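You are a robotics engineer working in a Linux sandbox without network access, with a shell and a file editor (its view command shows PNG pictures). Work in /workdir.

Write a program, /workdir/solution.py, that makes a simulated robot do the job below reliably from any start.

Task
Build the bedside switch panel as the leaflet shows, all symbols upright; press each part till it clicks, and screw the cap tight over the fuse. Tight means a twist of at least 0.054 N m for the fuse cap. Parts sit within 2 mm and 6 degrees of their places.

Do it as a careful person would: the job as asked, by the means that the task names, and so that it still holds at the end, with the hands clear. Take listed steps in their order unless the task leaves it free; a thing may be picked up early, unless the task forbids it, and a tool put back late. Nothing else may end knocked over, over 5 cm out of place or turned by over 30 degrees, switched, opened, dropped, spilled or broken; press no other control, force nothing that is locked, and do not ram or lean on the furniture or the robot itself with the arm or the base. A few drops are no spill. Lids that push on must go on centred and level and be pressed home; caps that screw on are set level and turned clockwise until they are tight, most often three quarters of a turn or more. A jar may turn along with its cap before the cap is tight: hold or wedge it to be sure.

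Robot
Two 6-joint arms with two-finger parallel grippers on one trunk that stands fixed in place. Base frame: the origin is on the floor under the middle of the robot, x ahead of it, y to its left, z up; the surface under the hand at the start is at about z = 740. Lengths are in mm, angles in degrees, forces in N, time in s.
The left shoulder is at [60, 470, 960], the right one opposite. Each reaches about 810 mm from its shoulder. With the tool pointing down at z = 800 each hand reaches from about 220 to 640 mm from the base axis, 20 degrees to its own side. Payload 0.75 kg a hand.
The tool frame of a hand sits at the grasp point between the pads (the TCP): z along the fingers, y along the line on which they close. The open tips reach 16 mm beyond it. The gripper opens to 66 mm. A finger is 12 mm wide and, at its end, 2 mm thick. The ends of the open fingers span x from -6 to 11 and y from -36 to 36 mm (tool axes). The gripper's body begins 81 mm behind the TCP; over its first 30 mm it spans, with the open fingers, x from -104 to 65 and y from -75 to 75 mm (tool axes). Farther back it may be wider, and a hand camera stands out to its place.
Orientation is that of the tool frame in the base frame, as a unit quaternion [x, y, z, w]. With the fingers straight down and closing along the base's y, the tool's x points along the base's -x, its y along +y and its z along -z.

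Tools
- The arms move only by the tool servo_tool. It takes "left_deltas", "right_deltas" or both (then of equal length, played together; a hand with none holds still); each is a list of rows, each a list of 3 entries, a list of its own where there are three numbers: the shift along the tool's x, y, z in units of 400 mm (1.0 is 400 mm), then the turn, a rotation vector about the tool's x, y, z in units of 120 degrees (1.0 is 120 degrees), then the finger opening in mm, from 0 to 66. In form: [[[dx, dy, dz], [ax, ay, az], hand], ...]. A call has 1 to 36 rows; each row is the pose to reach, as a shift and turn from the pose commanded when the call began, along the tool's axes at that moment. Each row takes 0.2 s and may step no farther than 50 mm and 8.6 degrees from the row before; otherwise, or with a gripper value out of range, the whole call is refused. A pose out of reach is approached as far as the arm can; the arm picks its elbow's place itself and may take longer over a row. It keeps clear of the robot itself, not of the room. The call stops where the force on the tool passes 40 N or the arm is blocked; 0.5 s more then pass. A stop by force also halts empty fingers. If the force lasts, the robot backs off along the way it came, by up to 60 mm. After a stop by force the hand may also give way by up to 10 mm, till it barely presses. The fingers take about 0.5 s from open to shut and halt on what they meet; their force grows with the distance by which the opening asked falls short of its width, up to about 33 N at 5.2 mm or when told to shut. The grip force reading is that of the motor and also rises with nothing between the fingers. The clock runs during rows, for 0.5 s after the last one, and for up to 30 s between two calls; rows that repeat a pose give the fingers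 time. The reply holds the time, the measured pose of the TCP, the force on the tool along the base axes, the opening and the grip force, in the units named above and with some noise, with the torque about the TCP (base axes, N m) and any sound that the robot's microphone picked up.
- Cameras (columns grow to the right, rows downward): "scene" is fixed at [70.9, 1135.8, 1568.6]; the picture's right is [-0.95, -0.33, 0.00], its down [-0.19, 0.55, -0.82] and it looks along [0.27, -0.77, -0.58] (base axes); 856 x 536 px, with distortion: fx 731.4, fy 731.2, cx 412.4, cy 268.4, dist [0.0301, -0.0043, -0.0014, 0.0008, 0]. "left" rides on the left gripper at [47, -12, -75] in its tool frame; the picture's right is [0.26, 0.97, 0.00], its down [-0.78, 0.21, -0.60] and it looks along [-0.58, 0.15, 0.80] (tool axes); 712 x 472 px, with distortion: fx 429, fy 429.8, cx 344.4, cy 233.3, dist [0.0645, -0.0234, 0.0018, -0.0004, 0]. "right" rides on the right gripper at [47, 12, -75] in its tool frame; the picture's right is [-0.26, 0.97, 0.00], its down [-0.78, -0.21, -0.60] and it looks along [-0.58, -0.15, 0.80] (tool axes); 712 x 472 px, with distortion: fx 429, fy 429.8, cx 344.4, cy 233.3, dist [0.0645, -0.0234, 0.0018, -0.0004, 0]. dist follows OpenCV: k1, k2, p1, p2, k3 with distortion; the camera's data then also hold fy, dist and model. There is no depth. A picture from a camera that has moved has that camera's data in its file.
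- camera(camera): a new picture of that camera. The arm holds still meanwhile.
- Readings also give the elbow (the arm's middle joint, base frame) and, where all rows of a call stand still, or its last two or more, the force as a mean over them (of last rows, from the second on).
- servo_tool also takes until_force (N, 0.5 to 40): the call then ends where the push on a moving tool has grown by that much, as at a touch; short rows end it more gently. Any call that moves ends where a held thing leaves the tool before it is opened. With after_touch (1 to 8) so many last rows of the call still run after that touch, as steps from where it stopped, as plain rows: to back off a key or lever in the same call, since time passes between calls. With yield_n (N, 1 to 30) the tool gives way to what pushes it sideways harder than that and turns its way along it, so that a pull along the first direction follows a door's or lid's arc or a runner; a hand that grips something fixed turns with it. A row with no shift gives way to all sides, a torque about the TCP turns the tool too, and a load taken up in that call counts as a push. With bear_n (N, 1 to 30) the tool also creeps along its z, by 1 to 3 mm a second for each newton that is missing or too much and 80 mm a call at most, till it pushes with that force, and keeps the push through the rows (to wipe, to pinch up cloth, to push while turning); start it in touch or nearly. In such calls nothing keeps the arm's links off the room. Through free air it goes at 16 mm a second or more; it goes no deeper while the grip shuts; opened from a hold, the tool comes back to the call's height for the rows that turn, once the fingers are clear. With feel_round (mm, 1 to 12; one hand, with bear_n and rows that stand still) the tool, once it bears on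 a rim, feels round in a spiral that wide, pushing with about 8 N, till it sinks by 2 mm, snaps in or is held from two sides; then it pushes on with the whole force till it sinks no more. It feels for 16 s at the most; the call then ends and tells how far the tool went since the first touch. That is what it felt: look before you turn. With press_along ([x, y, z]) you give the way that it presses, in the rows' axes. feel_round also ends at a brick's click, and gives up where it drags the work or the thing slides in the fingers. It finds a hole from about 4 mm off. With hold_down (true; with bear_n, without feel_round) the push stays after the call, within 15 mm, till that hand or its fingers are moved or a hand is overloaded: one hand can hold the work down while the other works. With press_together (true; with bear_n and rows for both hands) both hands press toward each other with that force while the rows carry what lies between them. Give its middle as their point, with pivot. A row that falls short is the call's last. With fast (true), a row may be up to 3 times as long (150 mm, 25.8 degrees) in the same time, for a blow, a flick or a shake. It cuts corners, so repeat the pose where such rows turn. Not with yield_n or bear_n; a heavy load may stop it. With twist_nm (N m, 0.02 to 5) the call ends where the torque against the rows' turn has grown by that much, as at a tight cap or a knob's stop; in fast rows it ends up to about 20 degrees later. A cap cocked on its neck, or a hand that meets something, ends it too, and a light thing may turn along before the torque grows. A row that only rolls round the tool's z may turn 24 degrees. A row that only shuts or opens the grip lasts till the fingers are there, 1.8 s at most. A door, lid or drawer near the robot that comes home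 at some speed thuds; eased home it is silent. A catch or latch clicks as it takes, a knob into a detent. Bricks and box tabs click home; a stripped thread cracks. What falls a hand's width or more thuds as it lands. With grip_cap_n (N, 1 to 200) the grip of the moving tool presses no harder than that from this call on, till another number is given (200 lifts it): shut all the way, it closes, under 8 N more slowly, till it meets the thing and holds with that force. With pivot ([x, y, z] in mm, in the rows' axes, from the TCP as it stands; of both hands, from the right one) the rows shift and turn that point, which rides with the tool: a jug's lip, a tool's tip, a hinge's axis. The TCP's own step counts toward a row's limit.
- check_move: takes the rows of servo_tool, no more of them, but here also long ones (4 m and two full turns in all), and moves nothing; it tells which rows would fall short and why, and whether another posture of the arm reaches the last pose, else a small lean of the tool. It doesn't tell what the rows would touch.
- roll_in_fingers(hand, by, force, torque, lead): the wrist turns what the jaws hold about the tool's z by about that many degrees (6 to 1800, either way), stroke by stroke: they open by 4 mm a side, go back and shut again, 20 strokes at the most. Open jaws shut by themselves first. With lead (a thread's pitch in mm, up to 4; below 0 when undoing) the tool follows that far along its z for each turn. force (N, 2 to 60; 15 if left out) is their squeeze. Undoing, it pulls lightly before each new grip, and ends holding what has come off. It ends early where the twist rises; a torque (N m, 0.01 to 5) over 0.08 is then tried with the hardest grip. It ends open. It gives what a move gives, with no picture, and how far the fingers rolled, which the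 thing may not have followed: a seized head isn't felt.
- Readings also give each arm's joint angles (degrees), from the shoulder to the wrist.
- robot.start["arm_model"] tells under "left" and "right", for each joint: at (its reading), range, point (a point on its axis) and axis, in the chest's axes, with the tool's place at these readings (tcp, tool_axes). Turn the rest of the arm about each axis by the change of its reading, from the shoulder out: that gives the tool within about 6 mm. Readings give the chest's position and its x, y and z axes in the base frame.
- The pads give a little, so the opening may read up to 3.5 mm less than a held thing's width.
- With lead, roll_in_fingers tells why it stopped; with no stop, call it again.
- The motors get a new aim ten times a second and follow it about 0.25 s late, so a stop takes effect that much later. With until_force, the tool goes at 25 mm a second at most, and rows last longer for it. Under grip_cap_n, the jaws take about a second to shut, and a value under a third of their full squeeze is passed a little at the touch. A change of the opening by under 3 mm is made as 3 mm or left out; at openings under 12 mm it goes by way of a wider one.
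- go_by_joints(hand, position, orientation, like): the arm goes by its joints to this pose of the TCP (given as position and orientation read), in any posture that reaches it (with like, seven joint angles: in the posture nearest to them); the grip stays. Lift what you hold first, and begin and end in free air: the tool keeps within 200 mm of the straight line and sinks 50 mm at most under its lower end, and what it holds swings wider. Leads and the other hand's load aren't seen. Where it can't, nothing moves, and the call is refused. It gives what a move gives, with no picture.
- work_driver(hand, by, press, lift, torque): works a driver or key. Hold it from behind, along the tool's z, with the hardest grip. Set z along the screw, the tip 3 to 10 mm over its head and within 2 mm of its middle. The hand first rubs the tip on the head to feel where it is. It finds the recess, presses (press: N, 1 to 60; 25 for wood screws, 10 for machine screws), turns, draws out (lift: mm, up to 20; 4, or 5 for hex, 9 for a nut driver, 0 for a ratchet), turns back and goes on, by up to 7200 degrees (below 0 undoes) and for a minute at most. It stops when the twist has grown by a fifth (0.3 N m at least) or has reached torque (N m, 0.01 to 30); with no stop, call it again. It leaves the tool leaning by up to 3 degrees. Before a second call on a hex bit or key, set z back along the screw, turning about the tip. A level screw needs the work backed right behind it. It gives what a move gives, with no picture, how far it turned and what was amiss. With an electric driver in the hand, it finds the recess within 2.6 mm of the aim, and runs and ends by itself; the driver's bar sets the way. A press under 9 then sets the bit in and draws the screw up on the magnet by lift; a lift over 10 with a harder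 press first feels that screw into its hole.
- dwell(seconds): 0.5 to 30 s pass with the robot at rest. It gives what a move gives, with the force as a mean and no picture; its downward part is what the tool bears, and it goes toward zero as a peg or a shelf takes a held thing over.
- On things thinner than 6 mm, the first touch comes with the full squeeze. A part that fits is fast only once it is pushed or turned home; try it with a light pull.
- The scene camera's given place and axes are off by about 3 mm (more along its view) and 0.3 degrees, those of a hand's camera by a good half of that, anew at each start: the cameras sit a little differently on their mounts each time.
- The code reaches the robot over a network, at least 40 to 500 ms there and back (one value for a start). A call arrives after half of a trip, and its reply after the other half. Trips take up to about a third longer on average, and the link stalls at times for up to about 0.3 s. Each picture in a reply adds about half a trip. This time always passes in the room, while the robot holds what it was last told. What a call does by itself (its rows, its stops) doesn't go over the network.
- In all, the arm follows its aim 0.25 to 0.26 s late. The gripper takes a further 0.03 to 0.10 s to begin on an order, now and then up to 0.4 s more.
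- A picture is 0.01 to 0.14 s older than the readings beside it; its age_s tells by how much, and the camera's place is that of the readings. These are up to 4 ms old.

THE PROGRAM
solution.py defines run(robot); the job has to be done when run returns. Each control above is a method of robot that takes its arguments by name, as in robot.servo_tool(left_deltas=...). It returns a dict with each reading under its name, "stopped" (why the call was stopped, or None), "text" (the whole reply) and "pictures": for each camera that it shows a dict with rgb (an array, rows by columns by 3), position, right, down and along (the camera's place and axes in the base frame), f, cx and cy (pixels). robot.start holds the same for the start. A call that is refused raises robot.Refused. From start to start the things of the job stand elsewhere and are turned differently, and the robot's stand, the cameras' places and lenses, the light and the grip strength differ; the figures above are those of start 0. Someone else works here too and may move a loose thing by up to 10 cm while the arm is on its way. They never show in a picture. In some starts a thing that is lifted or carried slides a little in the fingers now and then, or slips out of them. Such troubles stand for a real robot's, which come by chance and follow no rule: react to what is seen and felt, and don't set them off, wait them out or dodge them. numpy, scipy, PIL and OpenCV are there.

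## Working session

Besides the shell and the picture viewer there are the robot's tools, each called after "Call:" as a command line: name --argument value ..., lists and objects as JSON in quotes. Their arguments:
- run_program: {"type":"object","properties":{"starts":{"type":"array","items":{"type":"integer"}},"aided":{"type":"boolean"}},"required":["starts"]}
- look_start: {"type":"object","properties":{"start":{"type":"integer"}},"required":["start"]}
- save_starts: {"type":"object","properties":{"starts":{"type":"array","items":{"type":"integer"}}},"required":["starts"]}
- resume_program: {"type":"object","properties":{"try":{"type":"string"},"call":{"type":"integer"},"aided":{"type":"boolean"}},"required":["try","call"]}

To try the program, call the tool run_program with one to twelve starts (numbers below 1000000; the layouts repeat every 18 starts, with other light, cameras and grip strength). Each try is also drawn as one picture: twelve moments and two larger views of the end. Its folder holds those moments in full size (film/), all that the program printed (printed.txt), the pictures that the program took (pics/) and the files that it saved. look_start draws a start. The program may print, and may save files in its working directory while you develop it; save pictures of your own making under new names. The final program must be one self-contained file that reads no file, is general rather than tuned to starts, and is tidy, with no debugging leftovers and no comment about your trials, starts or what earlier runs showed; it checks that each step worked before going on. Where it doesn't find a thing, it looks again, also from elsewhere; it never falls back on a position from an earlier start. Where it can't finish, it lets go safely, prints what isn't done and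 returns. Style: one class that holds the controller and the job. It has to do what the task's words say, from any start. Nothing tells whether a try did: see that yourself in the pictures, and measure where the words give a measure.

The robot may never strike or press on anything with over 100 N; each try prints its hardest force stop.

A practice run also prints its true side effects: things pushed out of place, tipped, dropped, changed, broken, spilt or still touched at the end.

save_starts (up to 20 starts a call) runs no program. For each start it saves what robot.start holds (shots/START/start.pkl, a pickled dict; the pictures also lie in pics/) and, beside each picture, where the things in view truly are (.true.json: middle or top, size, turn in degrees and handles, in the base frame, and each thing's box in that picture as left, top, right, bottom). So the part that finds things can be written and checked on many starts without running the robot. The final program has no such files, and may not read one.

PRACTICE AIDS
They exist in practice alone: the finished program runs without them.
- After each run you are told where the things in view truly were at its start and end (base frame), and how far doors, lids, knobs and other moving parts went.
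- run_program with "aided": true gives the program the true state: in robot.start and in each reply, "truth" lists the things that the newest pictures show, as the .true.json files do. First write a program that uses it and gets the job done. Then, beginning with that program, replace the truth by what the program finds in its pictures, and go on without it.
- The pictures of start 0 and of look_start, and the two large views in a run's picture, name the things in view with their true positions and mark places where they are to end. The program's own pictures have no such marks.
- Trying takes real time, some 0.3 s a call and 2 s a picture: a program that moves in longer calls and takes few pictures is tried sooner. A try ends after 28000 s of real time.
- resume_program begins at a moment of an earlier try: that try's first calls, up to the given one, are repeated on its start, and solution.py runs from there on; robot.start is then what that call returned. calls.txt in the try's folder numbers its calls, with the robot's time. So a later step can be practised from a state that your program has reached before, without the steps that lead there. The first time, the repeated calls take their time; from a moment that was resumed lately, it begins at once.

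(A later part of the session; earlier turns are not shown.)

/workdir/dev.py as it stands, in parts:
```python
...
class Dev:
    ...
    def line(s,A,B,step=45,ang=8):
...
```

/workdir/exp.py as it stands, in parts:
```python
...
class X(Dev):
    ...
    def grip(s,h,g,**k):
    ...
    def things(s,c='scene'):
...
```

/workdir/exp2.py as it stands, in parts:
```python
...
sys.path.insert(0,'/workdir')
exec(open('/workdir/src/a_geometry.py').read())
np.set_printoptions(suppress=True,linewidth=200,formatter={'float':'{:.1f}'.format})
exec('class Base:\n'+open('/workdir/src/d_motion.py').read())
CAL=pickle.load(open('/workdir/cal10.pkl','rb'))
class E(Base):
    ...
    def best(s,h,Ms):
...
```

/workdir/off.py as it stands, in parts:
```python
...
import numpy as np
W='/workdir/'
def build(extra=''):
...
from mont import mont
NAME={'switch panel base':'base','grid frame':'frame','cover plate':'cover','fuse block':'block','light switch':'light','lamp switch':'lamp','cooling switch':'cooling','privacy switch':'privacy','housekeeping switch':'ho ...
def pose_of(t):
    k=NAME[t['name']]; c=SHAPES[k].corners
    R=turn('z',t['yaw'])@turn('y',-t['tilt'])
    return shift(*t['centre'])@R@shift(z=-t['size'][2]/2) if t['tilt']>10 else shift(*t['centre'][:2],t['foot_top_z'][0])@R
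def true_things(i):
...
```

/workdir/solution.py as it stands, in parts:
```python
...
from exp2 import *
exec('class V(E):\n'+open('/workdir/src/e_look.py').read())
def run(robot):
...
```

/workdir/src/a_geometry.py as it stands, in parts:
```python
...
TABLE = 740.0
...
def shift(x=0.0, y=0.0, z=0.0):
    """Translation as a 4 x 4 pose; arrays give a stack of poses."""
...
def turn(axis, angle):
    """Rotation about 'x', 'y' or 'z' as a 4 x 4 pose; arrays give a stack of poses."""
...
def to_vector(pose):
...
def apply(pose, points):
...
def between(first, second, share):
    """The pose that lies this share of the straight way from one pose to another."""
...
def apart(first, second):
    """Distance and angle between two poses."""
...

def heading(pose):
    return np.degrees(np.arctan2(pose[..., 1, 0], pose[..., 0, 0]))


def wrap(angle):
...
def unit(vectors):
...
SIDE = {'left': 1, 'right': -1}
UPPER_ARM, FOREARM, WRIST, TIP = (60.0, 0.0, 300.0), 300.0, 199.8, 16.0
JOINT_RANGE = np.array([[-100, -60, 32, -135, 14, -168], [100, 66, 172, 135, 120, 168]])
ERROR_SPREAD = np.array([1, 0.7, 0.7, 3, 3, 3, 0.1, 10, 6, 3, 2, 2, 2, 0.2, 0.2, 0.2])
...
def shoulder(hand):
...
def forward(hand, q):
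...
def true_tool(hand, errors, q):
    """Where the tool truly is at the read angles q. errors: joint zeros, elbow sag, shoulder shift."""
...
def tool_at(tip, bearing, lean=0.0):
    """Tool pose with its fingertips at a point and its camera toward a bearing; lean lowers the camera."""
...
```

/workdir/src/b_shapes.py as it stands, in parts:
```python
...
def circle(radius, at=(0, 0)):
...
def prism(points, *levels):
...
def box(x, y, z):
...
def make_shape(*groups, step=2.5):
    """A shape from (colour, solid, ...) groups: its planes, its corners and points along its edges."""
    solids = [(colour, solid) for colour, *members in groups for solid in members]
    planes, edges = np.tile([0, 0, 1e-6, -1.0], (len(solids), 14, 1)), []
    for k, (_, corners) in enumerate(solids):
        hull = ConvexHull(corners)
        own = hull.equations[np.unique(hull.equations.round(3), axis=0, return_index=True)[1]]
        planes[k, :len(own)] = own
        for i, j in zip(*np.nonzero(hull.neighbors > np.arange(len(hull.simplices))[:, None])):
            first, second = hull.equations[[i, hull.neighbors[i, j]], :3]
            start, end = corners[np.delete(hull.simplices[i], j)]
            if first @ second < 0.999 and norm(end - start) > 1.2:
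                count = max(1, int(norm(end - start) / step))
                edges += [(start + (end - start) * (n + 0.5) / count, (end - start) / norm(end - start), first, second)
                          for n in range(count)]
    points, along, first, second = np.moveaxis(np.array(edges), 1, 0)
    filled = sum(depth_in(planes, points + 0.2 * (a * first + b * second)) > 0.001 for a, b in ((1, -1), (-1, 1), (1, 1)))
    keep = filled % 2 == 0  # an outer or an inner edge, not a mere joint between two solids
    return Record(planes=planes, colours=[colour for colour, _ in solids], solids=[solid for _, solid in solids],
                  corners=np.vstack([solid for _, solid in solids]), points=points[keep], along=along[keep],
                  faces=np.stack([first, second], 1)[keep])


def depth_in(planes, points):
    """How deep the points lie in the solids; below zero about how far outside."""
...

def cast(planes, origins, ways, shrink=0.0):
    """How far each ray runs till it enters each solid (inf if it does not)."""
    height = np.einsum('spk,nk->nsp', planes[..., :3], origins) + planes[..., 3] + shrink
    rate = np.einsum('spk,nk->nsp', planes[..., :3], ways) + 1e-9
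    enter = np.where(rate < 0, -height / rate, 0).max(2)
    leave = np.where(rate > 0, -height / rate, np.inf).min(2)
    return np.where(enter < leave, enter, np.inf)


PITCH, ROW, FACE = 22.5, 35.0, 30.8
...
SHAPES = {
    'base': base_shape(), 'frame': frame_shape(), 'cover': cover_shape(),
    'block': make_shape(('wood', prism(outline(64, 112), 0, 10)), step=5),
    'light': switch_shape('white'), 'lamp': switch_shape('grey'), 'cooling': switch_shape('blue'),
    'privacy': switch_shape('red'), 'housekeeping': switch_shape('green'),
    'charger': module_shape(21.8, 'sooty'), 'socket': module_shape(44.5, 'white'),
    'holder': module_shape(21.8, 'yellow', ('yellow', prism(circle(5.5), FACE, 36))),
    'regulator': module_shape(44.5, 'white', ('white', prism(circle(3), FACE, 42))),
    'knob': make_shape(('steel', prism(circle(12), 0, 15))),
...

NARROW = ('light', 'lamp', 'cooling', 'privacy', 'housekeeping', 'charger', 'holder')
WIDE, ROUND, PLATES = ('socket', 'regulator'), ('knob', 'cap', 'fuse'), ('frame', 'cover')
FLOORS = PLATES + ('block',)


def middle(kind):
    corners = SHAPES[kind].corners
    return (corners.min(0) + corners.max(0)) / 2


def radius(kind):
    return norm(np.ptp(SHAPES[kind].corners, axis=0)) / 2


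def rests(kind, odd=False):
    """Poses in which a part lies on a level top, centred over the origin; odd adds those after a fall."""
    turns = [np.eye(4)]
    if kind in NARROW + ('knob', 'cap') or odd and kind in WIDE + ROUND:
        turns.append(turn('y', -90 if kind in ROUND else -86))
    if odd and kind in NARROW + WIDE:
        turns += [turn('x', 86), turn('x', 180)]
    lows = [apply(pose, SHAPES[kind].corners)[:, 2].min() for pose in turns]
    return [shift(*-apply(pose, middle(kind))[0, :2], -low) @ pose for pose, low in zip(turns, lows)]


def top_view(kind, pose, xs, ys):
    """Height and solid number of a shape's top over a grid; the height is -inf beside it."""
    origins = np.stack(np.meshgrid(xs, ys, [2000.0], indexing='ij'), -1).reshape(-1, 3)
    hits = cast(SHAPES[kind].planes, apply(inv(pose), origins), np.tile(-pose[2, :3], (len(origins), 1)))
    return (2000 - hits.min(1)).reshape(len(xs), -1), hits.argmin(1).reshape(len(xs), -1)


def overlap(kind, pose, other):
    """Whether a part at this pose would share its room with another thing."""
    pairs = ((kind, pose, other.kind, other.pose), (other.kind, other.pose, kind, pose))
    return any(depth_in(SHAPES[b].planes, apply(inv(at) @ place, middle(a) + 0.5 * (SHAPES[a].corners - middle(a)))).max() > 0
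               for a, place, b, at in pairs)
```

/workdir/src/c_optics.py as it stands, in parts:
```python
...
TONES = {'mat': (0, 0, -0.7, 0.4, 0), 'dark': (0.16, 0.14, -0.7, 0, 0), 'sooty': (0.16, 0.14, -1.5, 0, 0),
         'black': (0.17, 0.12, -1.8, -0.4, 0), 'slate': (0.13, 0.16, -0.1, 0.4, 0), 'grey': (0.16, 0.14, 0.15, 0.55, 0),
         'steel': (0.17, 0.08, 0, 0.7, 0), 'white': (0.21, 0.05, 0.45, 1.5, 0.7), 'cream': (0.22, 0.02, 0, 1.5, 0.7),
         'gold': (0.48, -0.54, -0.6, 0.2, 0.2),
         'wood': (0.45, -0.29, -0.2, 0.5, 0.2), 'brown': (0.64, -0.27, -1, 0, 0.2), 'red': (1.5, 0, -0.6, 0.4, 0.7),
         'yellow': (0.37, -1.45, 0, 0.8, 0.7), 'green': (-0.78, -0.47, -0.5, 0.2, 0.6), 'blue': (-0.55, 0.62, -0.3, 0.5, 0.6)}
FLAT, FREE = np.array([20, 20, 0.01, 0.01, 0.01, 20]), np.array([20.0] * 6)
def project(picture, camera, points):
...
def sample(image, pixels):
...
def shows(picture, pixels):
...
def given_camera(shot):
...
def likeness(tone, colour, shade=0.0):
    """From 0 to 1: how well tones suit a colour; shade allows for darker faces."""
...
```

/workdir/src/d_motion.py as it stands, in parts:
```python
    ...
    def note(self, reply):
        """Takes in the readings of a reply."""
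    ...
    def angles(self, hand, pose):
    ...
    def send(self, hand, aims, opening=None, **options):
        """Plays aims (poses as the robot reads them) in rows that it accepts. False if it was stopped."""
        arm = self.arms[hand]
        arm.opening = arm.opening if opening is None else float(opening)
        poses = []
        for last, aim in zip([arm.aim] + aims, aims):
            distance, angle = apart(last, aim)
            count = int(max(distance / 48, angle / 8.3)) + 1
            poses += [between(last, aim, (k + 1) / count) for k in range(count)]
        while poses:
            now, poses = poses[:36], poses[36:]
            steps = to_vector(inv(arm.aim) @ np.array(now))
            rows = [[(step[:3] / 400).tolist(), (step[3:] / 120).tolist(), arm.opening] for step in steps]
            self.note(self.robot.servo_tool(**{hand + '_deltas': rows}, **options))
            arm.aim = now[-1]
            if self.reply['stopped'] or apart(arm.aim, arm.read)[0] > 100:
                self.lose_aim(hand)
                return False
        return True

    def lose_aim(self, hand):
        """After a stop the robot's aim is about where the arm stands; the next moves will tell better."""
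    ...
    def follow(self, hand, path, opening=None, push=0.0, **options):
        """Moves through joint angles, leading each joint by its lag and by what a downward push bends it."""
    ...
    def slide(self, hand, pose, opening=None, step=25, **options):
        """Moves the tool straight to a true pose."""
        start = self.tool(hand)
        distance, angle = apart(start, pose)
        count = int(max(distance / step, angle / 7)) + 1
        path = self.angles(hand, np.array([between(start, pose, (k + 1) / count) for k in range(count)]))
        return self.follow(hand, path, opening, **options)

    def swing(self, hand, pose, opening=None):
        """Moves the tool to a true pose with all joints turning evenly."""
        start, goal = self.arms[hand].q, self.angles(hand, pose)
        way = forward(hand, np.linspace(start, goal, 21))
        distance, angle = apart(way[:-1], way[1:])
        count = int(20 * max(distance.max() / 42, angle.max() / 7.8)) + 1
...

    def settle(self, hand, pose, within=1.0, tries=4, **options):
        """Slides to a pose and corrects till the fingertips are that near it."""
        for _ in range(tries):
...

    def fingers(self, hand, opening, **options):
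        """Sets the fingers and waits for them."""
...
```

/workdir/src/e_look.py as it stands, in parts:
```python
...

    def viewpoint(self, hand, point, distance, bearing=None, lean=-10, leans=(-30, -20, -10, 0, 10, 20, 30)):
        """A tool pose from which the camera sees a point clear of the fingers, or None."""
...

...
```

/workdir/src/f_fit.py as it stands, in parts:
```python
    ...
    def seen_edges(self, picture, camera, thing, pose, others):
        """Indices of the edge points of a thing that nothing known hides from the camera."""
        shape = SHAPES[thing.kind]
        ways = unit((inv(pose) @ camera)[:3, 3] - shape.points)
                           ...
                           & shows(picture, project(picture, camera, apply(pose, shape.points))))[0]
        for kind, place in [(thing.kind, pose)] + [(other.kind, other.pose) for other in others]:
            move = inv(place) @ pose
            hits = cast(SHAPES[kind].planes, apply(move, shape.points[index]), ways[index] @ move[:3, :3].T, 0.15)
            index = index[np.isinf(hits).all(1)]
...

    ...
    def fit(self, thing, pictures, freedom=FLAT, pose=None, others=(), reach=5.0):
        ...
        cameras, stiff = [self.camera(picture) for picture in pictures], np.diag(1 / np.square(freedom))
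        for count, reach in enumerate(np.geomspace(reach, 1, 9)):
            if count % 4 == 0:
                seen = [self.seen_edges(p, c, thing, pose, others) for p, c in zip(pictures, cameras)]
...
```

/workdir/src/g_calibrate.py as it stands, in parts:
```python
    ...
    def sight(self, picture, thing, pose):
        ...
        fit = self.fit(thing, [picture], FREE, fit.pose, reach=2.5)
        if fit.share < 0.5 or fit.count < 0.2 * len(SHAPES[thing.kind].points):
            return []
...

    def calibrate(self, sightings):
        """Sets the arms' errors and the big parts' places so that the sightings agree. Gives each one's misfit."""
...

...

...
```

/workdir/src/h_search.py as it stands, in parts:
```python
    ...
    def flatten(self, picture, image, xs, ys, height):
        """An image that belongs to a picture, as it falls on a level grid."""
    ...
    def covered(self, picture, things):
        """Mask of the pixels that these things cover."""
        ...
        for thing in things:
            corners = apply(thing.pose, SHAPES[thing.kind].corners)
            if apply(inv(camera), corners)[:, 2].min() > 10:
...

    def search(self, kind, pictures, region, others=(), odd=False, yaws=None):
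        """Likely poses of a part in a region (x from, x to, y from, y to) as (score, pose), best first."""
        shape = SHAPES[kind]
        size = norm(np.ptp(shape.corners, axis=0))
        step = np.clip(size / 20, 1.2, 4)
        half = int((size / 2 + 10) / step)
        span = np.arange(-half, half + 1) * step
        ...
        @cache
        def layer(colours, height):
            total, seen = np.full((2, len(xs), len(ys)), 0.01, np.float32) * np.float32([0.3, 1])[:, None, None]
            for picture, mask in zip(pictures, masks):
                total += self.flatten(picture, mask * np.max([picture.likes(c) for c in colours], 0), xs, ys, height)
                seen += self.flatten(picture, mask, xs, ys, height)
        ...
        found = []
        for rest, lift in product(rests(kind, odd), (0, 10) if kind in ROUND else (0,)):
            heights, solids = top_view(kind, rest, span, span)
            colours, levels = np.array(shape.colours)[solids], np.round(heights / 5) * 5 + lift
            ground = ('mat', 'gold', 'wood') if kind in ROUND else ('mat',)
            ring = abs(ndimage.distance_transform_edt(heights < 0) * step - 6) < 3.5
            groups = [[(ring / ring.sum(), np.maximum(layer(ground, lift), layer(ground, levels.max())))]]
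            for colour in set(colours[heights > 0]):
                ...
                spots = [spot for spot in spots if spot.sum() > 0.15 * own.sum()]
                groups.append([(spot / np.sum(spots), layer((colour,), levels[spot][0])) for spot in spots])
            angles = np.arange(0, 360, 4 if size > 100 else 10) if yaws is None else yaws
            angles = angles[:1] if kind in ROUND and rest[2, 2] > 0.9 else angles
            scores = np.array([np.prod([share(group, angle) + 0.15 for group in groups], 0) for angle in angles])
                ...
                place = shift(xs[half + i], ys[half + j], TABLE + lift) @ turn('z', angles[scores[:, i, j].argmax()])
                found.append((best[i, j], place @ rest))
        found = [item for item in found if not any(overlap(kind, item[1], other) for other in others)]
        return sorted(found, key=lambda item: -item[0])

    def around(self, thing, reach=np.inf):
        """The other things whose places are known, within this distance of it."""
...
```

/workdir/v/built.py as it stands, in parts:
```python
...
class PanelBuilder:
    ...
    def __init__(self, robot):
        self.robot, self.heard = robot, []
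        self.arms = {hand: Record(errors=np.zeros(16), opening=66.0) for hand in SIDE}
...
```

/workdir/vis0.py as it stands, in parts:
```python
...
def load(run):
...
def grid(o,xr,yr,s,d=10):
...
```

```bash
cd /workdir && python3 - <<'E'
s=open('src/a_geometry.py').read()
s=s.replace("JOINT_RANGE = np.array([[-100, -60, 32, -135, 14, -168], [100, 66, 172, 135, 120, 168]])","JOINT_RANGE = np.array([[-110, -60, 22, -135, 12, -170], [110, 66, 172, 135, 121, 170]])")
open('src/a_geometry.py','w').write(s)
s=open('src/b_shapes.py').read()
i=s.index("NARROW = ")
s=s[:i]+'''NARROW = ('light', 'lamp', 'cooling', 'privacy', 'housekeeping', 'charger', 'holder')
WIDE, ROUND, PLATES = ('socket', 'regulator'), ('knob', 'cap', 'fuse'), ('frame', 'cover')
MODULES, FLOORS = NARROW + WIDE, PLATES + ('block',)


def new_thing(kind, seat=None, pose=None):
    """pose: where it is believed to be; checked: seen from near by; known: its face has been read."""
    return Record(kind=kind, shape=SHAPES[kind], seat=seat, pose=pose, checked=False, known=False, fitted=False)


def centre(thing):
    return apply(thing.pose, thing.shape.middle)[0]


def resting(shape, tilt):
    """The pose in which a shape, tilted so, lies on a level top, centred over the origin."""
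    return shift(*-apply(tilt, shape.middle)[0, :2], -apply(tilt, shape.corners)[:, 2].min()) @ tilt


def rests(thing, odd=False):
    """The ways in which a thing may be lying; odd adds those after a fall."""
    tilts = [np.eye(4)]
    if thing.kind in NARROW + ('knob', 'cap') or odd and thing.kind in WIDE + ROUND:
        tilts.append(turn('y', -90 if thing.kind in ROUND else -86))
    if odd and thing.kind in MODULES:
        tilts += [turn('x', 86), turn('x', 180)]
    if thing.kind == 'knob':
        tilts.append(turn('y', -35))
    return [resting(thing.shape, tilt) for tilt in tilts]


def top_view(shape, pose, xs, ys):
    """Height and solid number of a shape's top over a grid; the height is -inf beside it."""
    origins = np.stack(np.meshgrid(xs, ys, [2000.0], indexing='ij'), -1).reshape(-1, 3)
    hits = cast(shape.planes, apply(inv(pose), origins), np.tile(-pose[2, :3], (len(origins), 1)))
    return (2000 - hits.min(1)).reshape(len(xs), -1), hits.argmin(1).reshape(len(xs), -1)


def overlap(first, second):
    """Whether two things would share their room."""
    return any(depth_in(b.shape.planes, apply(inv(b.pose) @ a.pose, (a.shape.middle + a.shape.corners) / 2)).max() > 0
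               for a, b in ((first, second), (second, first)))


def grips(kind):
    """Ways to hold a part: the tool's pose on it, the width between the fingers, and whether it can be fitted so."""
    ways = []
    if kind == 'base':
        for side, along, bearing, lean in product(range(4), (-58, -35, 35, 58), (0, 180), (0, -18, 18, 33)):
            ways.append((turn('z', 90 * side) @ tool_at([along, (-72, -97)[side % 2], 38], bearing, lean), 4, False))
    elif kind in PLATES:
        depth, width = (4.5, 29) if kind == 'frame' else (5.8, 23.5)
        for along, bearing, lean in product((-33.75, -11.25, 11.25, 33.75), (0, 180), (0, -12, 12, -24, 24)):
            ways.append((tool_at([along, 0, depth], bearing, lean) @ shift(x=-2.5), width, abs(lean) < 20))
    elif kind in MODULES:
        for spin, tilt, bearing in product((0, 90), (0, 10, 20, 30, 41, 46, 65, 86, 110, 135, 180), (0, 180)):
            for sign in (1, -1)[:1 + (0 < tilt < 180)]:
                height, beyond = (26 + tilt / 12, 2) if tilt <= 30 else (26, 3 if tilt % 90 < 60 else 5)
                pose = shift(z=height) @ turn('z', spin) @ turn('y', sign * tilt) @ tool_at(-beyond * Z, bearing)
                ways.append((pose, 21.8 if spin and kind in NARROW else 44.8, not spin and tilt <= 30))
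    else:
        width, _, length = np.ptp(SHAPES[kind].corners, axis=0) / [1.02, 1, 1]
        height, steepest = {'knob': (8.5, 25), 'cap': (11, 0), 'fuse': (21, 15)}[kind]
        for spin, tilt, beyond in product(range(0, 360, 30), (0, 12, 25, 45, 68, 90, 135, 180), (4, 1.5)):
            for sign in (1, -1)[:1 + (0 < tilt < 180)]:
                pose = shift(z=height) @ turn('z', spin) @ turn('y', sign * tilt) @ tool_at(-beyond * Z, 0)
                ways.append((pose, width, tilt <= steepest and beyond > 2))
        for bearing in (90, 270):
            ways.append((shift(z=length / 2) @ turn('y', 90) @ tool_at(-Z, bearing), length, False))
    poses, widths, fits = map(np.array, zip(*ways))
    return Record(poses=poses, widths=widths, fits=fits)


# ---------------------------------------------------------------- the leaflet


def slot(column, row, above=0.0):
    return shift((column - 2.5) * PITCH, row * ROW, 36.6 + above)


LEAFLET = [('frame', shift(z=47)), ('light', slot(0, 1)), ('light', slot(1, 1)), ('lamp', slot(2, 1)),
           ('cooling', slot(3, 1)), ('regulator', slot(4.5, 1)), ('socket', slot(0.5, -1)), ('charger', slot(2, -1)),
           ('privacy', slot(3, -1)), ('housekeeping', slot(4, -1)), ('holder', slot(5, -1)), ('cover', shift(z=53.6)),
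           ('fuse', slot(5, -1, 18)), ('cap', slot(5, -1, 31)), ('knob', slot(4.5, 1, 31.5))]

# What tells a part and which way is up: how its marks stand out in tone, their radius, and their places.
DARKER, LIGHTER, YELLOWER = -Z, Z, -Y
MARKS = {'light': (YELLOWER, 3, [(0, 7.8, 32.4)]), 'lamp': (DARKER, 3, [(0, 10, 32.4)]),
         'cooling': (LIGHTER, 3, [(0, 7.3, 32.4)]), 'privacy': (LIGHTER, 5.5, [(0, 7.5, 32.4)]),
         'housekeeping': (LIGHTER, 5, [(0, 7.5, 32.4)]), 'charger': (LIGHTER, 3, [(0, 11.5, FACE)]),
         'holder': (DARKER, 2.5, [(0, -15.5, FACE)]),
         'socket': (DARKER, 2.2, [(0, 12.5, FACE), (-9.6, -9, FACE), (9.6, -9, FACE)]),
         'regulator': (DARKER, 1.5, [(0, 17.9, FACE), (13.7, 11.5, FACE), (17.6, -3.1, FACE)]),
         'knob': (DARKER, 2.5, [(0, 0, 0)]), 'cap': (DARKER, 3.5, [(0, 0, 0)])}

'''
s=s.replace('''    return Record(planes=planes, colours=[colour for colour, _ in solids], solids=[solid for _, solid in solids],
                  corners=np.vstack([solid for _, solid in solids]), points=points[keep], along=along[keep],
                  faces=np.stack([first, second], 1)[keep])''','''    corners = np.vstack([solid for _, solid in solids])
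    return Record(solids=solids, planes=planes, corners=corners, middle=(corners.min(0) + corners.max(0)) / 2,
                  radius=norm(np.ptp(corners, axis=0)) / 2, points=points[keep], along=along[keep],
                  faces=np.stack([first, second], 1)[keep])''')
open('src/b_shapes.py','w').write(s)
s=open('src/f_fit.py').read()
s=s.replace("shape = SHAPES[thing.kind]","shape = thing.shape").replace("for kind, place in [(thing.kind, pose)] + [(other.kind, other.pose) for other in others]:","for planes, place in [(shape.planes, pose)] + [(other.shape.planes, other.pose) for other in others]:").replace("cast(SHAPES[kind].planes,","cast(planes,").replace("SHAPES[thing.kind]","thing.shape")
s=s.replace('''            move = inv(place) @ pose
''','''            move = inv(place) @ pose
''').replace('''        for count, reach in enumerate(np.geomspace(reach, 1, 9)):
            if count % 4 == 0:''','''        for count, reach in enumerate(np.geomspace(reach, 1, 9)):
            if count in (0, 5):''')
open('src/f_fit.py','w').write(s)
s=open('src/g_calibrate.py').read()
s=s.replace("len(SHAPES[thing.kind].points)","len(thing.shape.points)")
s+='''    def calibrate_by(self, pictures, things, rough):
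        """Calibrates on the big parts in these pictures; rough if the cameras may still be degrees off."""
        sightings = []
        for picture, thing in product(pictures, things):
            if len(self.seen_edges(picture, self.camera(picture), thing, thing.pose, [])) > 0.2 * len(thing.shape.points):
                poses = [pose for _, pose in self.search(thing, [picture], square(thing.pose[:2, 3], 50),
                                                         yaws=heading(thing.pose) + np.arange(-9, 10, 3))[:1]] \\
                    if rough else [thing.pose]
                sightings += self.sight(picture, thing, poses[0]) if poses else []
        misfits = self.calibrate(sightings)
        return [sighting for sighting, misfit in zip(sightings, misfits) if misfit < 4], len(sightings)

'''
open('src/g_calibrate.py','w').write(s)
s=open('src/c_optics.py').read()
s+='''
def square(point, reach):
    return point[0] - reach, point[0] + reach, point[1] - reach, point[1] + reach


# ---------------------------------------------------------------- the work area

AREA = (255, 690, -620, 600)
MAP_X, MAP_Y = np.arange(100, 900, 2.5), np.arange(-800, 800, 2.5)
SURVEY = [(340, 0), (570, 10), (590, 180), (340, 130), (340, 260), (590, 350), (340, 390), (340, 520), (580, 510)]
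FINGER_POINTS = np.array([(x, y, z) for z, xs, ys in ((16, (-3, 2.5, 8), (0, 3)), (6, (-6, 2.5, 11), (0, 6)),
                                                      (-6, (-9, 3, 15), (0, 9)), (-22, (-13, 3, 19), (0, 14)))
                          for x in xs for y in ys], float)
BODY_POINTS = np.array([(x, y, -81) for x in (-104, -70, -36, 0, 33, 65) for y in (-75, -38, 0, 38, 75)]
                       + [(x, y, -45) for x in (-20, 35) for y in (-56, -30, 30, 56)], float)


def cells(points):
    """Indices of points in a map of the work area."""
    return tuple(np.clip(np.round((points[..., k] - axis[0]) / 2.5).astype(int), 0, len(axis) - 1)
                 for k, axis in enumerate((MAP_X, MAP_Y)))


def stamp(things):
    """Map of the heights of these things."""
    heights = np.zeros((len(MAP_X), len(MAP_Y)), np.float32)
    solids = [apply(thing.pose, solid) for thing in things for _, solid in thing.shape.solids]
    for corners in sorted(solids, key=lambda corners: corners[:, 2].max()):
        cv2.fillConvexPoly(heights, cv2.convexHull(np.int32(cells(corners)[::-1]).T.copy()), corners[:, 2].max() - TABLE)
    return heights


def spread(heights, reach):
    size = 2 * round(reach / 2.5) + 1
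    return cv2.dilate(heights, cv2.getStructuringElement(cv2.MORPH_ELLIPSE, (size, size)))


def lowest(poses, points, heights):
    """How far the lowest of some points that ride on each pose stays above a map."""
    places = apply(poses, points)
    return (places[..., 2] - TABLE - heights[cells(places)]).min(-1)


def finger_points(opening):
    points = FINGER_POINTS + opening / 2 * Y
    return np.vstack([points, points * [1, -1, 1]])


def foot_points(shape):
    """Points all over the box round a shape."""
    return np.array(list(product(*(np.linspace(low, high, int((high - low) / 20) + 2)
                                   for low, high in zip(shape.corners.min(0), shape.corners.max(0))))))


class Setback(Exception):
    """A step that didn't work out."""

'''
open('src/c_optics.py','w').write(s)
s=open('src/h_search.py').read()
s=s.replace("SHAPES[thing.kind].corners","thing.shape.corners")
s=s.replace("def search(self, kind, pictures,","def search(self, thing, pictures,").replace('''        shape = SHAPES[kind]
        size = norm(np.ptp(shape.corners, axis=0))
        step = np.clip(size / 20, 1.2, 4)
        half = int((size / 2 + 10) / step)''','''        kind, shape = thing.kind, thing.shape
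        step = np.clip(shape.radius / 10, 1.2, 4)
        half = int((shape.radius + 10) / step)''')
s=s.replace('''
        @cache
        def layer(colours, height):''','''        floors = [self.covered(p, [o for o in others if o.kind in FLOORS]) for p in pictures]

        @cache
        def layer(colour, height):''').replace('''            for picture, mask in zip(pictures, masks):
                total += self.flatten(picture, mask * np.max([picture.likes(c) for c in colours], 0), xs, ys, height)''','''            for picture, mask, floor in zip(pictures, masks, floors):
                likes = picture.likes(colour)
                if colour == 'mat' and floor.any():
                    likes = np.maximum(likes, floor * np.max([picture.likes(c) for c in ('gold', 'wood', 'slate')], 0))
                total += self.flatten(picture, mask * likes, xs, ys, height)''')
s=s.replace("product(rests(kind, odd), (0, 10) if kind in ROUND else (0,))","product(rests(thing, odd), (0, 10) if kind in ROUND or odd and kind in MODULES else (0,))").replace("top_view(kind, rest","top_view(shape, rest").replace("np.array(shape.colours)[solids]","np.array([colour for colour, _ in shape.solids])[solids]")
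s=s.replace("            ground = ('mat', 'gold', 'wood') if kind in ROUND else ('mat',)\n","").replace("layer(ground, lift), layer(ground, levels.max())","layer('mat', lift), layer('mat', levels.max())").replace("layer((colour,), ","layer(colour, ").replace("4 if size > 100 else 10","4 if shape.radius > 50 else 10").replace("rest[2, 2] > 0.9 else","rest[2, 2] > 0.99 else")
s=s.replace('''                found.append((best[i, j], place @ rest))
        found = [item for item in found if not any(overlap(kind, item[1], other) for other in others)]
''','''                trial = Record(shape=shape, pose=place @ rest)
                borne = not lift or any(other.kind in FLOORS and inside(place[:3, 3], other, 5) for other in others)
                if borne and not any(overlap(trial, other) for other in others):
                    found.append((best[i, j], trial.pose))
''')
s=s[:s.index("    def around(self")]+'''    def others(self, thing, pose=None):
        """The other loose things whose places are known; with a pose, only those near it."""
        return [other for other in self.things if other is not thing and other.pose is not None and not other.fitted
                and (pose is None or norm(centre(other) - pose[:3, 3]) < 40 + thing.shape.radius + other.shape.radius)]

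    def find(self, thing, pictures, region, odd=False):
        """Gives a thing the pose that colours and edges speak for most. False if none is good enough."""
        trials = []
        for score, pose in self.search(thing, pictures, region, self.others(thing), odd)[:5]:
            fit = self.fit(thing, pictures, FLAT, pose, self.others(thing, pose))
            if fit.count > 10 and fit.share > 0.4:
                trials.append((score + fit.share, fit.pose))
        if trials:
            thing.pose, thing.known = max(trials, key=lambda trial: trial[0])[1], False
        return bool(trials)

    def read_face(self, thing, picture):
        """Tells by its marks which part a thing is and which way round it lies, if the picture shows that."""
        camera, readings = self.camera(picture), []
        alike = next(group for group in (NARROW, WIDE, [thing.kind]) if thing.kind in group)
        flips = [shift(*thing.shape.middle) @ turn('y', angle) @ shift(*-thing.shape.middle) for angle in (0, 180)] \\
            if thing.kind in ROUND else turn('z', np.arange(0, 360, 90 if thing.kind in WIDE else 180))
        for twin, pose in product([part for part in self.parts if part.kind in alike and not part.fitted],
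                                  thing.pose @ np.array(flips)):
            way, size, places = MARKS[twin.kind]
            places, outward = np.array(places), -1 if thing.kind in ROUND else 1
            disc = prism([*circle(0.45 * size), *circle(0.85 * size)], 0)
            face = prism([*circle(5.5), *circle(7.5)], 0) if thing.kind in ROUND \\
                else box(np.linspace(-7, 7, 5), np.linspace(-18, 18, 13), places[:1, 2])
            pixels = [project(picture, camera, apply(pose, points)) for points in (face, np.vstack(places[:, None] + disc))]
            if outward * unit(camera[:3, 3] - pose[:3, 3]) @ pose[:3, 2] > 0.3 and shows(picture, pixels[1]).all():
                plain = np.median(sample(picture.tone, pixels[0][None])[0, shows(picture, pixels[0])], 0)
                stand_out = (sample(picture.tone, pixels[1][None])[0].mean(0) - plain) @ way
                colour = twin.shape.solids[-1][0]
                suits = likeness(np.r_[plain[:2] * [1, 1], TONES[colour][3]], colour) > 0.03
                readings.append((stand_out * suits + 1e-6 * (twin is thing), twin, pose))
        if not readings:
            return
        value, twin, pose = max(readings, key=lambda reading: reading[0])
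        if thing.kind in ROUND:
            thing.pose, thing.known = pose if value > 0.2 else pose @ flips[1], True
        elif len(readings) > 1 and value > max(0.05, 2 * max(v for v, t, p in readings if t.kind == twin.kind
                                                            and not np.allclose(p, pose))):
            thing.pose, thing.known, thing.checked = twin.pose, twin.known, twin.checked
            twin.pose, twin.known, twin.checked = pose, True, True

'''
open('src/h_search.py','w').write(s)
s=open('src/b_shapes.py').read()
s=s.replace('''def grips(kind)''','''def inside(point, thing, margin):
    """Whether a point lies over the outline of a level thing."""
    return (abs(apply(inv(thing.pose), point)[0, :2]) < thing.shape.corners[:, :2].max(0) + margin).all()


def grips(kind)''')
open('src/b_shapes.py','w').write(s)
s=open('src/e_look.py').read()
s=s[:s.index("    def viewpoint(")]+'''    def look(self, hand, point, distance, bearing=None, lean=-10):
        """A picture of a point from about this distance, bearing and lean; None if the arm can't take one."""
        arm = self.arms[hand]
        bearings, leans = (grid.ravel() for grid in np.meshgrid(np.arange(0, 360, 15), np.arange(-30, 31, 10)))
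        sight = apply(arm.mount, np.array([0, -0.25, 0.97]) * distance)[0]
        poses = tool_at(point, bearings, leans) @ shift(*(TIP * Z - sight))
        cost = self.effort(hand, poses, 66, self.terrain(), 20) + abs(leans - lean) / 30
        cost += abs(self.angles(hand, poses) - arm.q).sum(-1) / 300 if bearing is None \\
            else abs(wrap(bearings - bearing)) / 40
        if not np.isfinite(cost).any():
            return None
        self.travel(hand, poses[np.nanargmin(cost)], 66)
        return self.snap(hand)

    def survey(self, hand, skew=0):
        """Pictures of a hand's half of the table."""
        side = SIDE[hand]
        pictures = [self.look(hand, [x, side * y, TABLE], 340, 180 + side * (skew - (470 - y) / 12)) for x, y in SURVEY]
        return [picture for picture in pictures if picture]

    def views(self, hand, point, distance, turns):
        """Pictures of a point from several sides, given as turns from the way that the arm comes, and leans."""
        way = shoulder(hand) - point
        pictures = [self.look(hand, point, distance, np.degrees(np.arctan2(way[1], way[0])) + angle, lean)
                    for angle, lean in turns]
        return [picture for picture in pictures if picture]

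'''
open('src/e_look.py','w').write(s)
s=open('src/d_motion.py').read()
s=s.replace('''            if self.reply['stopped'] or apart(arm.aim, arm.read)[0] > 100:
                self.lose_aim(hand)
                return False
''','''            halted = self.reply['stopped'] or 'out of reach' in self.reply['text']
            if halted:
                self.lose_aim(hand)
            if arm.held and arm.width < 0.6 * arm.hold - 0.5:
                arm.held.pose, arm.held.fallen, arm.held = self.tool(hand) @ inv(arm.grip), True, None
                raise Setback('it slipped out of the fingers')
            if halted:
                return False
''')
s=s[:s.index("    def swing(")]+'''    def travel(self, hand, pose, opening=None):
        """Takes the tool to a true pose, over all that stands between, and no higher than need be."""
        arm, start = self.arms[hand], self.tool(hand)
        other = next(name for name in SIDE if name != hand)
        if not self.arms[other].parked:
            self.park(other)
        arm.parked, heights = False, self.terrain(arm.held).wide
        points = [BODY_POINTS, finger_points(arm.width), finger_points(arm.opening if opening is None else opening)]
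        points = np.vstack(points + ([apply(inv(arm.grip), foot_points(arm.held.shape))] if arm.held else []))
        mid = between(start, pose, 0.5)[:3, 3]
        inward = tool_at(shoulder(hand) + 400 * unit((mid - shoulder(hand)) * [1, 1, 0]) - 60 * Z, 180)
        for via, level in product(([], [inward]), TABLE + np.arange(0, 200, 15)):
            stops = [shift(z=max(0, level - end[2, 3])) @ end for end in [start, *via, pose]]
            way = np.vstack([self.sweep(hand, *pair) for pair in zip(stops, stops[1:])])
            if (self.room(hand, way) > -4).all() and lowest(way, points, heights).min() > 4:
                break
        else:
            raise Setback('there is no free way')
        path = [line(start, stops[0], 20), way, line(stops[-1], pose, 15)]
        path = [leg for leg, last in zip(path, (start, None, stops[-1])) if last is None or apart(last, leg[-1])[0] > 1]
        if not self.follow(hand, self.angles(hand, np.vstack(path)), opening):
            raise Setback('the arm was stopped on its way')

    def sweep(self, hand, start, goal):
        """Poses from one to another with all joints turning evenly and the height changing evenly."""
        ends, errors = self.angles(hand, np.array([start, goal])), self.arms[hand].errors
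        if np.isnan(ends).any():
            return goal[None] * np.nan
        way = forward(hand, np.linspace(*ends, 21))
        distance, angle = apart(way[:-1], way[1:])
        count = int(20 * max(distance.max() / 36, angle.max() / 7.6)) + 2
        way = true_tool(hand, errors, np.linspace(*ends, count))
        way[:, 2, 3] = np.linspace(start[2, 3], goal[2, 3], count)
        return way[1:]

    def park(self, hand):
        """Takes a hand out of the way of the other."""
        self.arms[hand].parked = True
        others = [(arm, arm.parked) for arm in self.arms.values()]
        for arm, _ in others:
            arm.parked = True
        self.travel(hand, tool_at([330, SIDE[hand] * 520, 980], 180), 66)
        for arm, parked in others:
            arm.parked = parked

'''+s[s.index("    def settle("):]
s=s.replace('''        start = self.tool(hand)
        distance, angle = apart(start, pose)
        count = int(max(distance / step, angle / 7)) + 1
        path = self.angles(hand, np.array([between(start, pose, (k + 1) / count) for k in range(count)]))
''','''        path = self.angles(hand, line(self.tool(hand), pose, step))
        if np.isnan(path).any():
            raise Setback('that is out of reach')
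''').replace('''            distance, angle = apart(last, aim)
            count = int(max(distance / 48, angle / 8.3)) + 1
            poses += [between(last, aim, (k + 1) / count) for k in range(count)]
''','''            poses += list(line(last, aim, 48, 8.3))
''')
open('src/d_motion.py','w').write(s)
s=open('src/a_geometry.py').read()
s=s.replace('''def heading(''','''def line(first, second, step, swing=7.0):
    """Poses on the straight way from one pose to another, no more than a step and a swing apart."""
    distance, angle = apart(first, second)
    count = int(max(distance / step, angle / swing)) + 1
    return np.array([between(first, second, (k + 1) / count) for k in range(count)])


def heading(''')
open('src/a_geometry.py','w').write(s)
s=open('src/b_shapes.py').read()
s=s.replace("checked=False, known=False, fitted=False)","checked=False, known=False, fallen=False,\n                  fitted=False)")
open('src/b_shapes.py','w').write(s)
E
cat > src/d_0init.py <<'E'

class PanelBuilder:
    """Controller and job."""

    def __init__(self, robot):
        self.robot, self.heard = robot, []
        self.arms = {hand: Record(errors=np.zeros(16), opening=66.0, held=None, parked=False) for hand in SIDE}
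        self.note(robot.start)
        for hand, arm in self.arms.items():
            arm.mount = inv(arm.read) @ given_camera(robot.start['pictures'][hand])
            self.lose_aim(hand)
        self.panel, self.block = new_thing('base'), new_thing('block')
        self.parts = [new_thing(kind, seat) for kind, seat in LEAFLET]
        self.things = [self.panel, self.block, *self.parts]
        self.clutter = stamp([]) + 80  # how high unknown things may stand
        self.mat = stamp([]) > 0  # where things may be put down
        self.berth = None  # where the panel is to go, till it is there

    def part(self, kind):
        return next(thing for thing in self.things if thing.kind == kind)

E
cat > src/i_map.py <<'E'
    # ------------------------------------------------------------ free room and reach

    def carve(self, pictures):
        """Lowers the bound on the height of unknown things wherever a picture sees past it to the table."""
        known = self.others(None)
        for picture in pictures:
            mat = np.maximum(picture.likes('mat') > 0.3, cv2.dilate(self.covered(picture, known), np.ones((9, 9))))
            mat = cv2.morphologyEx(np.float32(mat), cv2.MORPH_CLOSE, np.ones((5, 5))) * picture.mask
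            table = cv2.morphologyEx(np.maximum(mat, picture.likes('white') > 0.2), cv2.MORPH_CLOSE, np.ones((15, 15)))
            self.mat |= self.flatten(picture, mat, MAP_X, MAP_Y, 0) > 0.5
            for height in range(0, 80, 8):
                free = self.flatten(picture, mat, MAP_X, MAP_Y, height) > 0.5
                free |= (self.flatten(picture, table * picture.mask, MAP_X, MAP_Y, height) > 0.5) & (MAP_Y > 250)
                self.clutter[free] = np.minimum(self.clutter[free], height)
        self.clutter[MAP_X < 260] = 0

    def terrain(self, without=None):
        """Maps of how high things stand: as they are, and spread by a finger's and by a hand's margin."""
        leaflet = np.float32(np.clip(2.5 * (MAP_X - 750), 0, 300))[:, None]
        heights = np.maximum(np.maximum(self.clutter, leaflet), stamp(self.others(without)))
        return Record(heights=heights, near=spread(heights, 5), wide=spread(heights, 20))

    def room(self, hand, poses):
        """By how many degrees the joints stay within their range at these poses; below zero where they can't."""
        q = self.angles(hand, poses)
        room = np.nan_to_num(np.minimum(q - JOINT_RANGE[0], JOINT_RANGE[1] - q).min(-1), nan=-99)
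        ends = apply(poses, np.array([[0, 0, 0], [0, 0, -WRIST], [-104, 0, -96]])) - shoulder(hand)
        return np.where((norm(ends[..., :2], axis=-1) > [205, 185, 130]).all(-1), room, -99)

    def effort(self, hand, poses, openings=None, terrain=None, margin=0.0):
        """How awkward each tool pose is for an arm: inf if it is out of reach or, given a terrain, blocked."""
        lean = np.degrees(np.arccos(np.clip(-poses[..., 2, 2], -1, 1)))
        cost = np.where(lean < 50, (lean / 70) ** 2, np.inf)
        if terrain:
            for opening in np.unique(openings):
                some = np.isfinite(cost) & (openings == opening)
                body = lowest(poses[some], BODY_POINTS, terrain.wide) - margin
                tight, near = (lowest(poses[some], finger_points(opening), heights) - margin
                               for heights in (terrain.heights, terrain.near))
                cost[some] += np.where((body > 6) & (tight > 1), np.exp(-body.clip(0) / 12) + 0.6 * (near < 1), np.inf)
        some = np.isfinite(cost)
        room = np.minimum(self.room(hand, poses[some]), self.room(hand, shift(z=50) @ poses[some]) + 3)
        cost[some] += np.where(room > 2, 1.5 * np.exp(-room.clip(0) / 9), np.inf)
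        return cost

E
cat > src/j_plan.py <<'E'
    # ------------------------------------------------------------ planning

    def seats(self, thing, panel):
        """The poses in which a part sits right on the panel."""
        spins = {'cover': (0, 180)}.get(thing.kind, range(0, 360, 15) if thing.kind in ROUND else (0,))
        return panel[..., None, :, :] @ thing.seat @ turn('z', np.array(spins))

    def fitting_efforts(self, thing, ways, panel):
        """The effort of fitting a part, for each hand and grip."""
        poses = self.seats(thing, panel)[..., None, :, :] @ ways.poses[ways.fits]
        efforts = np.full((2, *panel.shape[:-2], len(ways.fits)), np.inf)
        efforts[..., ways.fits] = [2 * self.effort(hand, poses).min(-2) for hand in SIDE]
        return efforts

    def grip_efforts(self, thing, ways, poses, terrain):
        """The effort of taking or leaving a thing at each pose, for each hand and grip."""
        tools = poses[:, None] @ ways.poses
        level = abs(tools[..., 2, 1]) < 0.2
        openings = np.broadcast_to(np.minimum(ways.widths + 15, 66), level.shape)
        efforts = np.full((2, *level.shape), np.inf)
        efforts[:, level] = [1 + self.effort(hand, tools[level], openings[level], terrain) for hand in SIDE]
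        return efforts + norm(ways.poses[:, :2, 3], axis=-1) / 60 * (thing.kind in PLATES)

    def places(self, thing, terrain):
        """Poses in which a thing can be put down on the mat, and what speaks against each."""
        blocked = (terrain.heights > 0) | ~self.mat | (self.lane(self.berth) if self.berth is not None else False)
        gaps = ndimage.distance_transform_edt(~blocked) * 2.5
        spots = np.array(list(product(np.arange(280, 660, 15), np.arange(-590, 600, 15), [TABLE])))
        spots = spots[gaps[cells(spots)] > np.ptp(thing.shape.corners, axis=0)[:2].min() / 2 + 12]
        goal = (self.panel.pose if self.berth is None else self.berth)[:3, 3]
        detour = (norm(spots - centre(thing), axis=1) + 0.5 * norm(spots - goal, axis=1)) / 600
        detour += 0.6 * np.exp(-(gaps[cells(spots)] - thing.shape.radius).clip(0) / 15)
        chosen = []
        for index in np.argsort(detour):
            if len(chosen) < 50 and all(norm(spots[index] - spots[k]) > 14 + len(chosen) for k in chosen):
                chosen.append(index)
        tilts = [0] + {'knob': [-90, 90], 'cap': [-90, 90]}.get(thing.kind, [-86, 86] * (thing.kind in MODULES))
        turns = np.array([turn('z', yaw) @ resting(thing.shape, turn('y', tilt))
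                          for yaw in range(0, 360, 20) for tilt in tilts])
        poses = (shift(*spots[chosen].T)[:, None] @ turns).reshape(-1, 4, 4)
        free = gaps[cells(apply(poses, foot_points(thing.shape)))].min(-1) > 10
        rolls = (abs(poses[:, 2, 2]) < 0.5) * (1.0 if thing.kind in ROUND else 0.1)
        return poses[free], (np.repeat(detour[chosen], len(turns)) + rolls)[free]

    def plan(self, thing, aside=False):
        """The next grip on a part, and where to put it down with it (None: it can be fitted with that grip)."""
        ways, terrain = grips(thing.kind), self.terrain(thing)
        if thing.kind in ROUND:
            thing.pose = thing.pose @ turn('z', np.degrees(np.arctan2(thing.pose[2, 1], thing.pose[2, 0])))
        taking = self.grip_efforts(thing, ways, thing.pose[None], terrain)[:, 0]
        holding = self.fitting_efforts(thing, ways, self.panel.pose if self.berth is None else self.berth)
        total, spot = taking + holding, None
        if aside or total.min() > 3.2:
            poses, drawback = self.places(thing, terrain)
            efforts = self.grip_efforts(thing, ways, poses, terrain)
            for _ in range(3):
                onward = efforts + (drawback + (efforts + holding[:, None]).min((0, 2)).clip(max=30))[:, None]
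                holding = np.minimum(holding, onward.min(1, initial=np.inf))
            if len(poses) and (aside or (taking + onward.min(1)).min() < total.min()):
                total, spot = taking + onward.min(1), poses[onward.argmin(1)]
        if not np.isfinite(total.min()) or aside and spot is None:
            raise Setback('there is no way to take it')
        side, way = np.unravel_index(total.argmin(), total.shape)
        return Record(hand=list(SIDE)[side], grip=ways.poses[way], width=ways.widths[way],
                      spot=None if spot is None else spot[side, way])

    def lane(self, berth):
        """Map of what the base passes over on its way to a berth."""
        way = line(self.panel.pose, berth, 15, 5)
        return spread(stamp([Record(shape=self.panel.shape, pose=pose) for pose in way]), 12) > 0

    def choose_berth(self):
        """A place for the base at which both arms reach all seats, with little in the way."""
        turned = wrap(-90 - heading(self.panel.pose)) * np.array([0, 0.5, 1])
        berths = np.array([shift(x, y, TABLE) @ turn('z', heading(self.panel.pose) + angle)
                           for x, y, angle in product(range(350, 460, 15), range(-60, 140, 15), turned)])
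        cost = apart(self.panel.pose, berths)[0] / 150 + apart(self.panel.pose, berths)[1] / 40
        for thing in self.parts:
            ways = grips(thing.kind)
            ways.fits &= thing.kind not in ROUND or abs(ways.poses[:, 1, 1] - 1) < 1e-6
            efforts = self.fitting_efforts(thing, ways, berths).min(-1)
            right = int(thing.kind == 'fuse' or thing.pose is not None and thing.pose[1, 3] < 0)
            cost += np.minimum(efforts[right], efforts[1 - right] + (30 if thing.kind in ('fuse', *PLATES) else 2.5))
        fixed = (self.clutter > 8) | ~self.mat | (stamp([t for t in self.others(None) if t.kind in FLOORS]) > 0)
        small = [thing for thing in self.others(None) if thing.kind in MODULES + ('knob', 'cap')]
        shares = np.linspace(0.2, 1, 5)
        for index in np.nonzero(np.isfinite(cost))[0]:
            way = np.array([between(self.panel.pose, berths[index], share) for share in shares])
            rim = apply(way, self.panel.shape.points[self.panel.shape.points[:, 2] < 1] * [1.08, 1.1, 1])
            cost[index] += 0.7 * fixed[cells(rim)].sum()
            places = apply(inv(way), np.array([centre(thing) for thing in small]))
            cost[index] += 0.7 * (abs(places[..., :2]) < (140, 118)).all(-1).any(0).sum()
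        return berths[cost.argmin()]

E
cat > src/k_handle.py <<'E'
    # ------------------------------------------------------------ handling

    def observe(self, thing, pictures):
        """Updates a thing's pose from pictures taken near it. False if it isn't there."""
        fit = self.fit(thing, pictures, others=self.others(thing, thing.pose), reach=7)
        if (thing.checked or thing.shape.radius > 50) and fit.share > 0.6 and fit.count > 20:
            thing.pose = fit.pose
        elif thing.kind == 'fuse' and not thing.fallen:
            return False
        elif not self.find(thing, pictures, square(centre(thing), 25), thing.fallen):
            return False
        self.clutter[spread(stamp([thing]), 12) > 0] = 0
        thing.checked = True
        if thing.kind in MARKS:
            self.read_face(thing, pictures[-1])
        return True

    def nearer_hand(self, point):
        return min(SIDE, key=lambda hand: norm(point - shoulder(hand)))

    def inspect(self, thing, hand=None, turns=((-35, -10), (35, -20))):
        """Looks at a thing from near by."""
        pictures = self.views(hand or self.nearer_hand(centre(thing)), centre(thing), 150 + thing.shape.radius, turns)
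        return bool(pictures) and self.observe(thing, pictures)

    def relocate(self, thing):
        """Looks for a thing round where it last was, then all over the table."""
        last, thing.pose, thing.checked = thing.pose, None, False
        if last is not None:
            point = np.r_[last[:2, 3], TABLE + 15]
            pictures = self.views(self.nearer_hand(point), point, 300, ((-45, -15), (0, -25), (45, -15)))
            if self.find(thing, pictures, square(point, 150), thing.fallen) and self.inspect(thing):
                return
        for skew in (25, -25):
            pictures = self.survey('left', skew) + self.survey('right', skew)
            if self.find(thing, pictures, AREA, thing.fallen) and self.inspect(thing):
                return
        thing.pose = None
        raise Setback('it is nowhere to be seen')

    def peer(self, thing, hand, tool):
        """Takes the hand to where it sees what it is about to grip."""
        target = tool[:3, 3] + 12 * tool[:3, 2]
        poses = np.array([shift(*target) @ shift(*-tool[:3, 3]) @ tool @ shift(x=back, z=-away)
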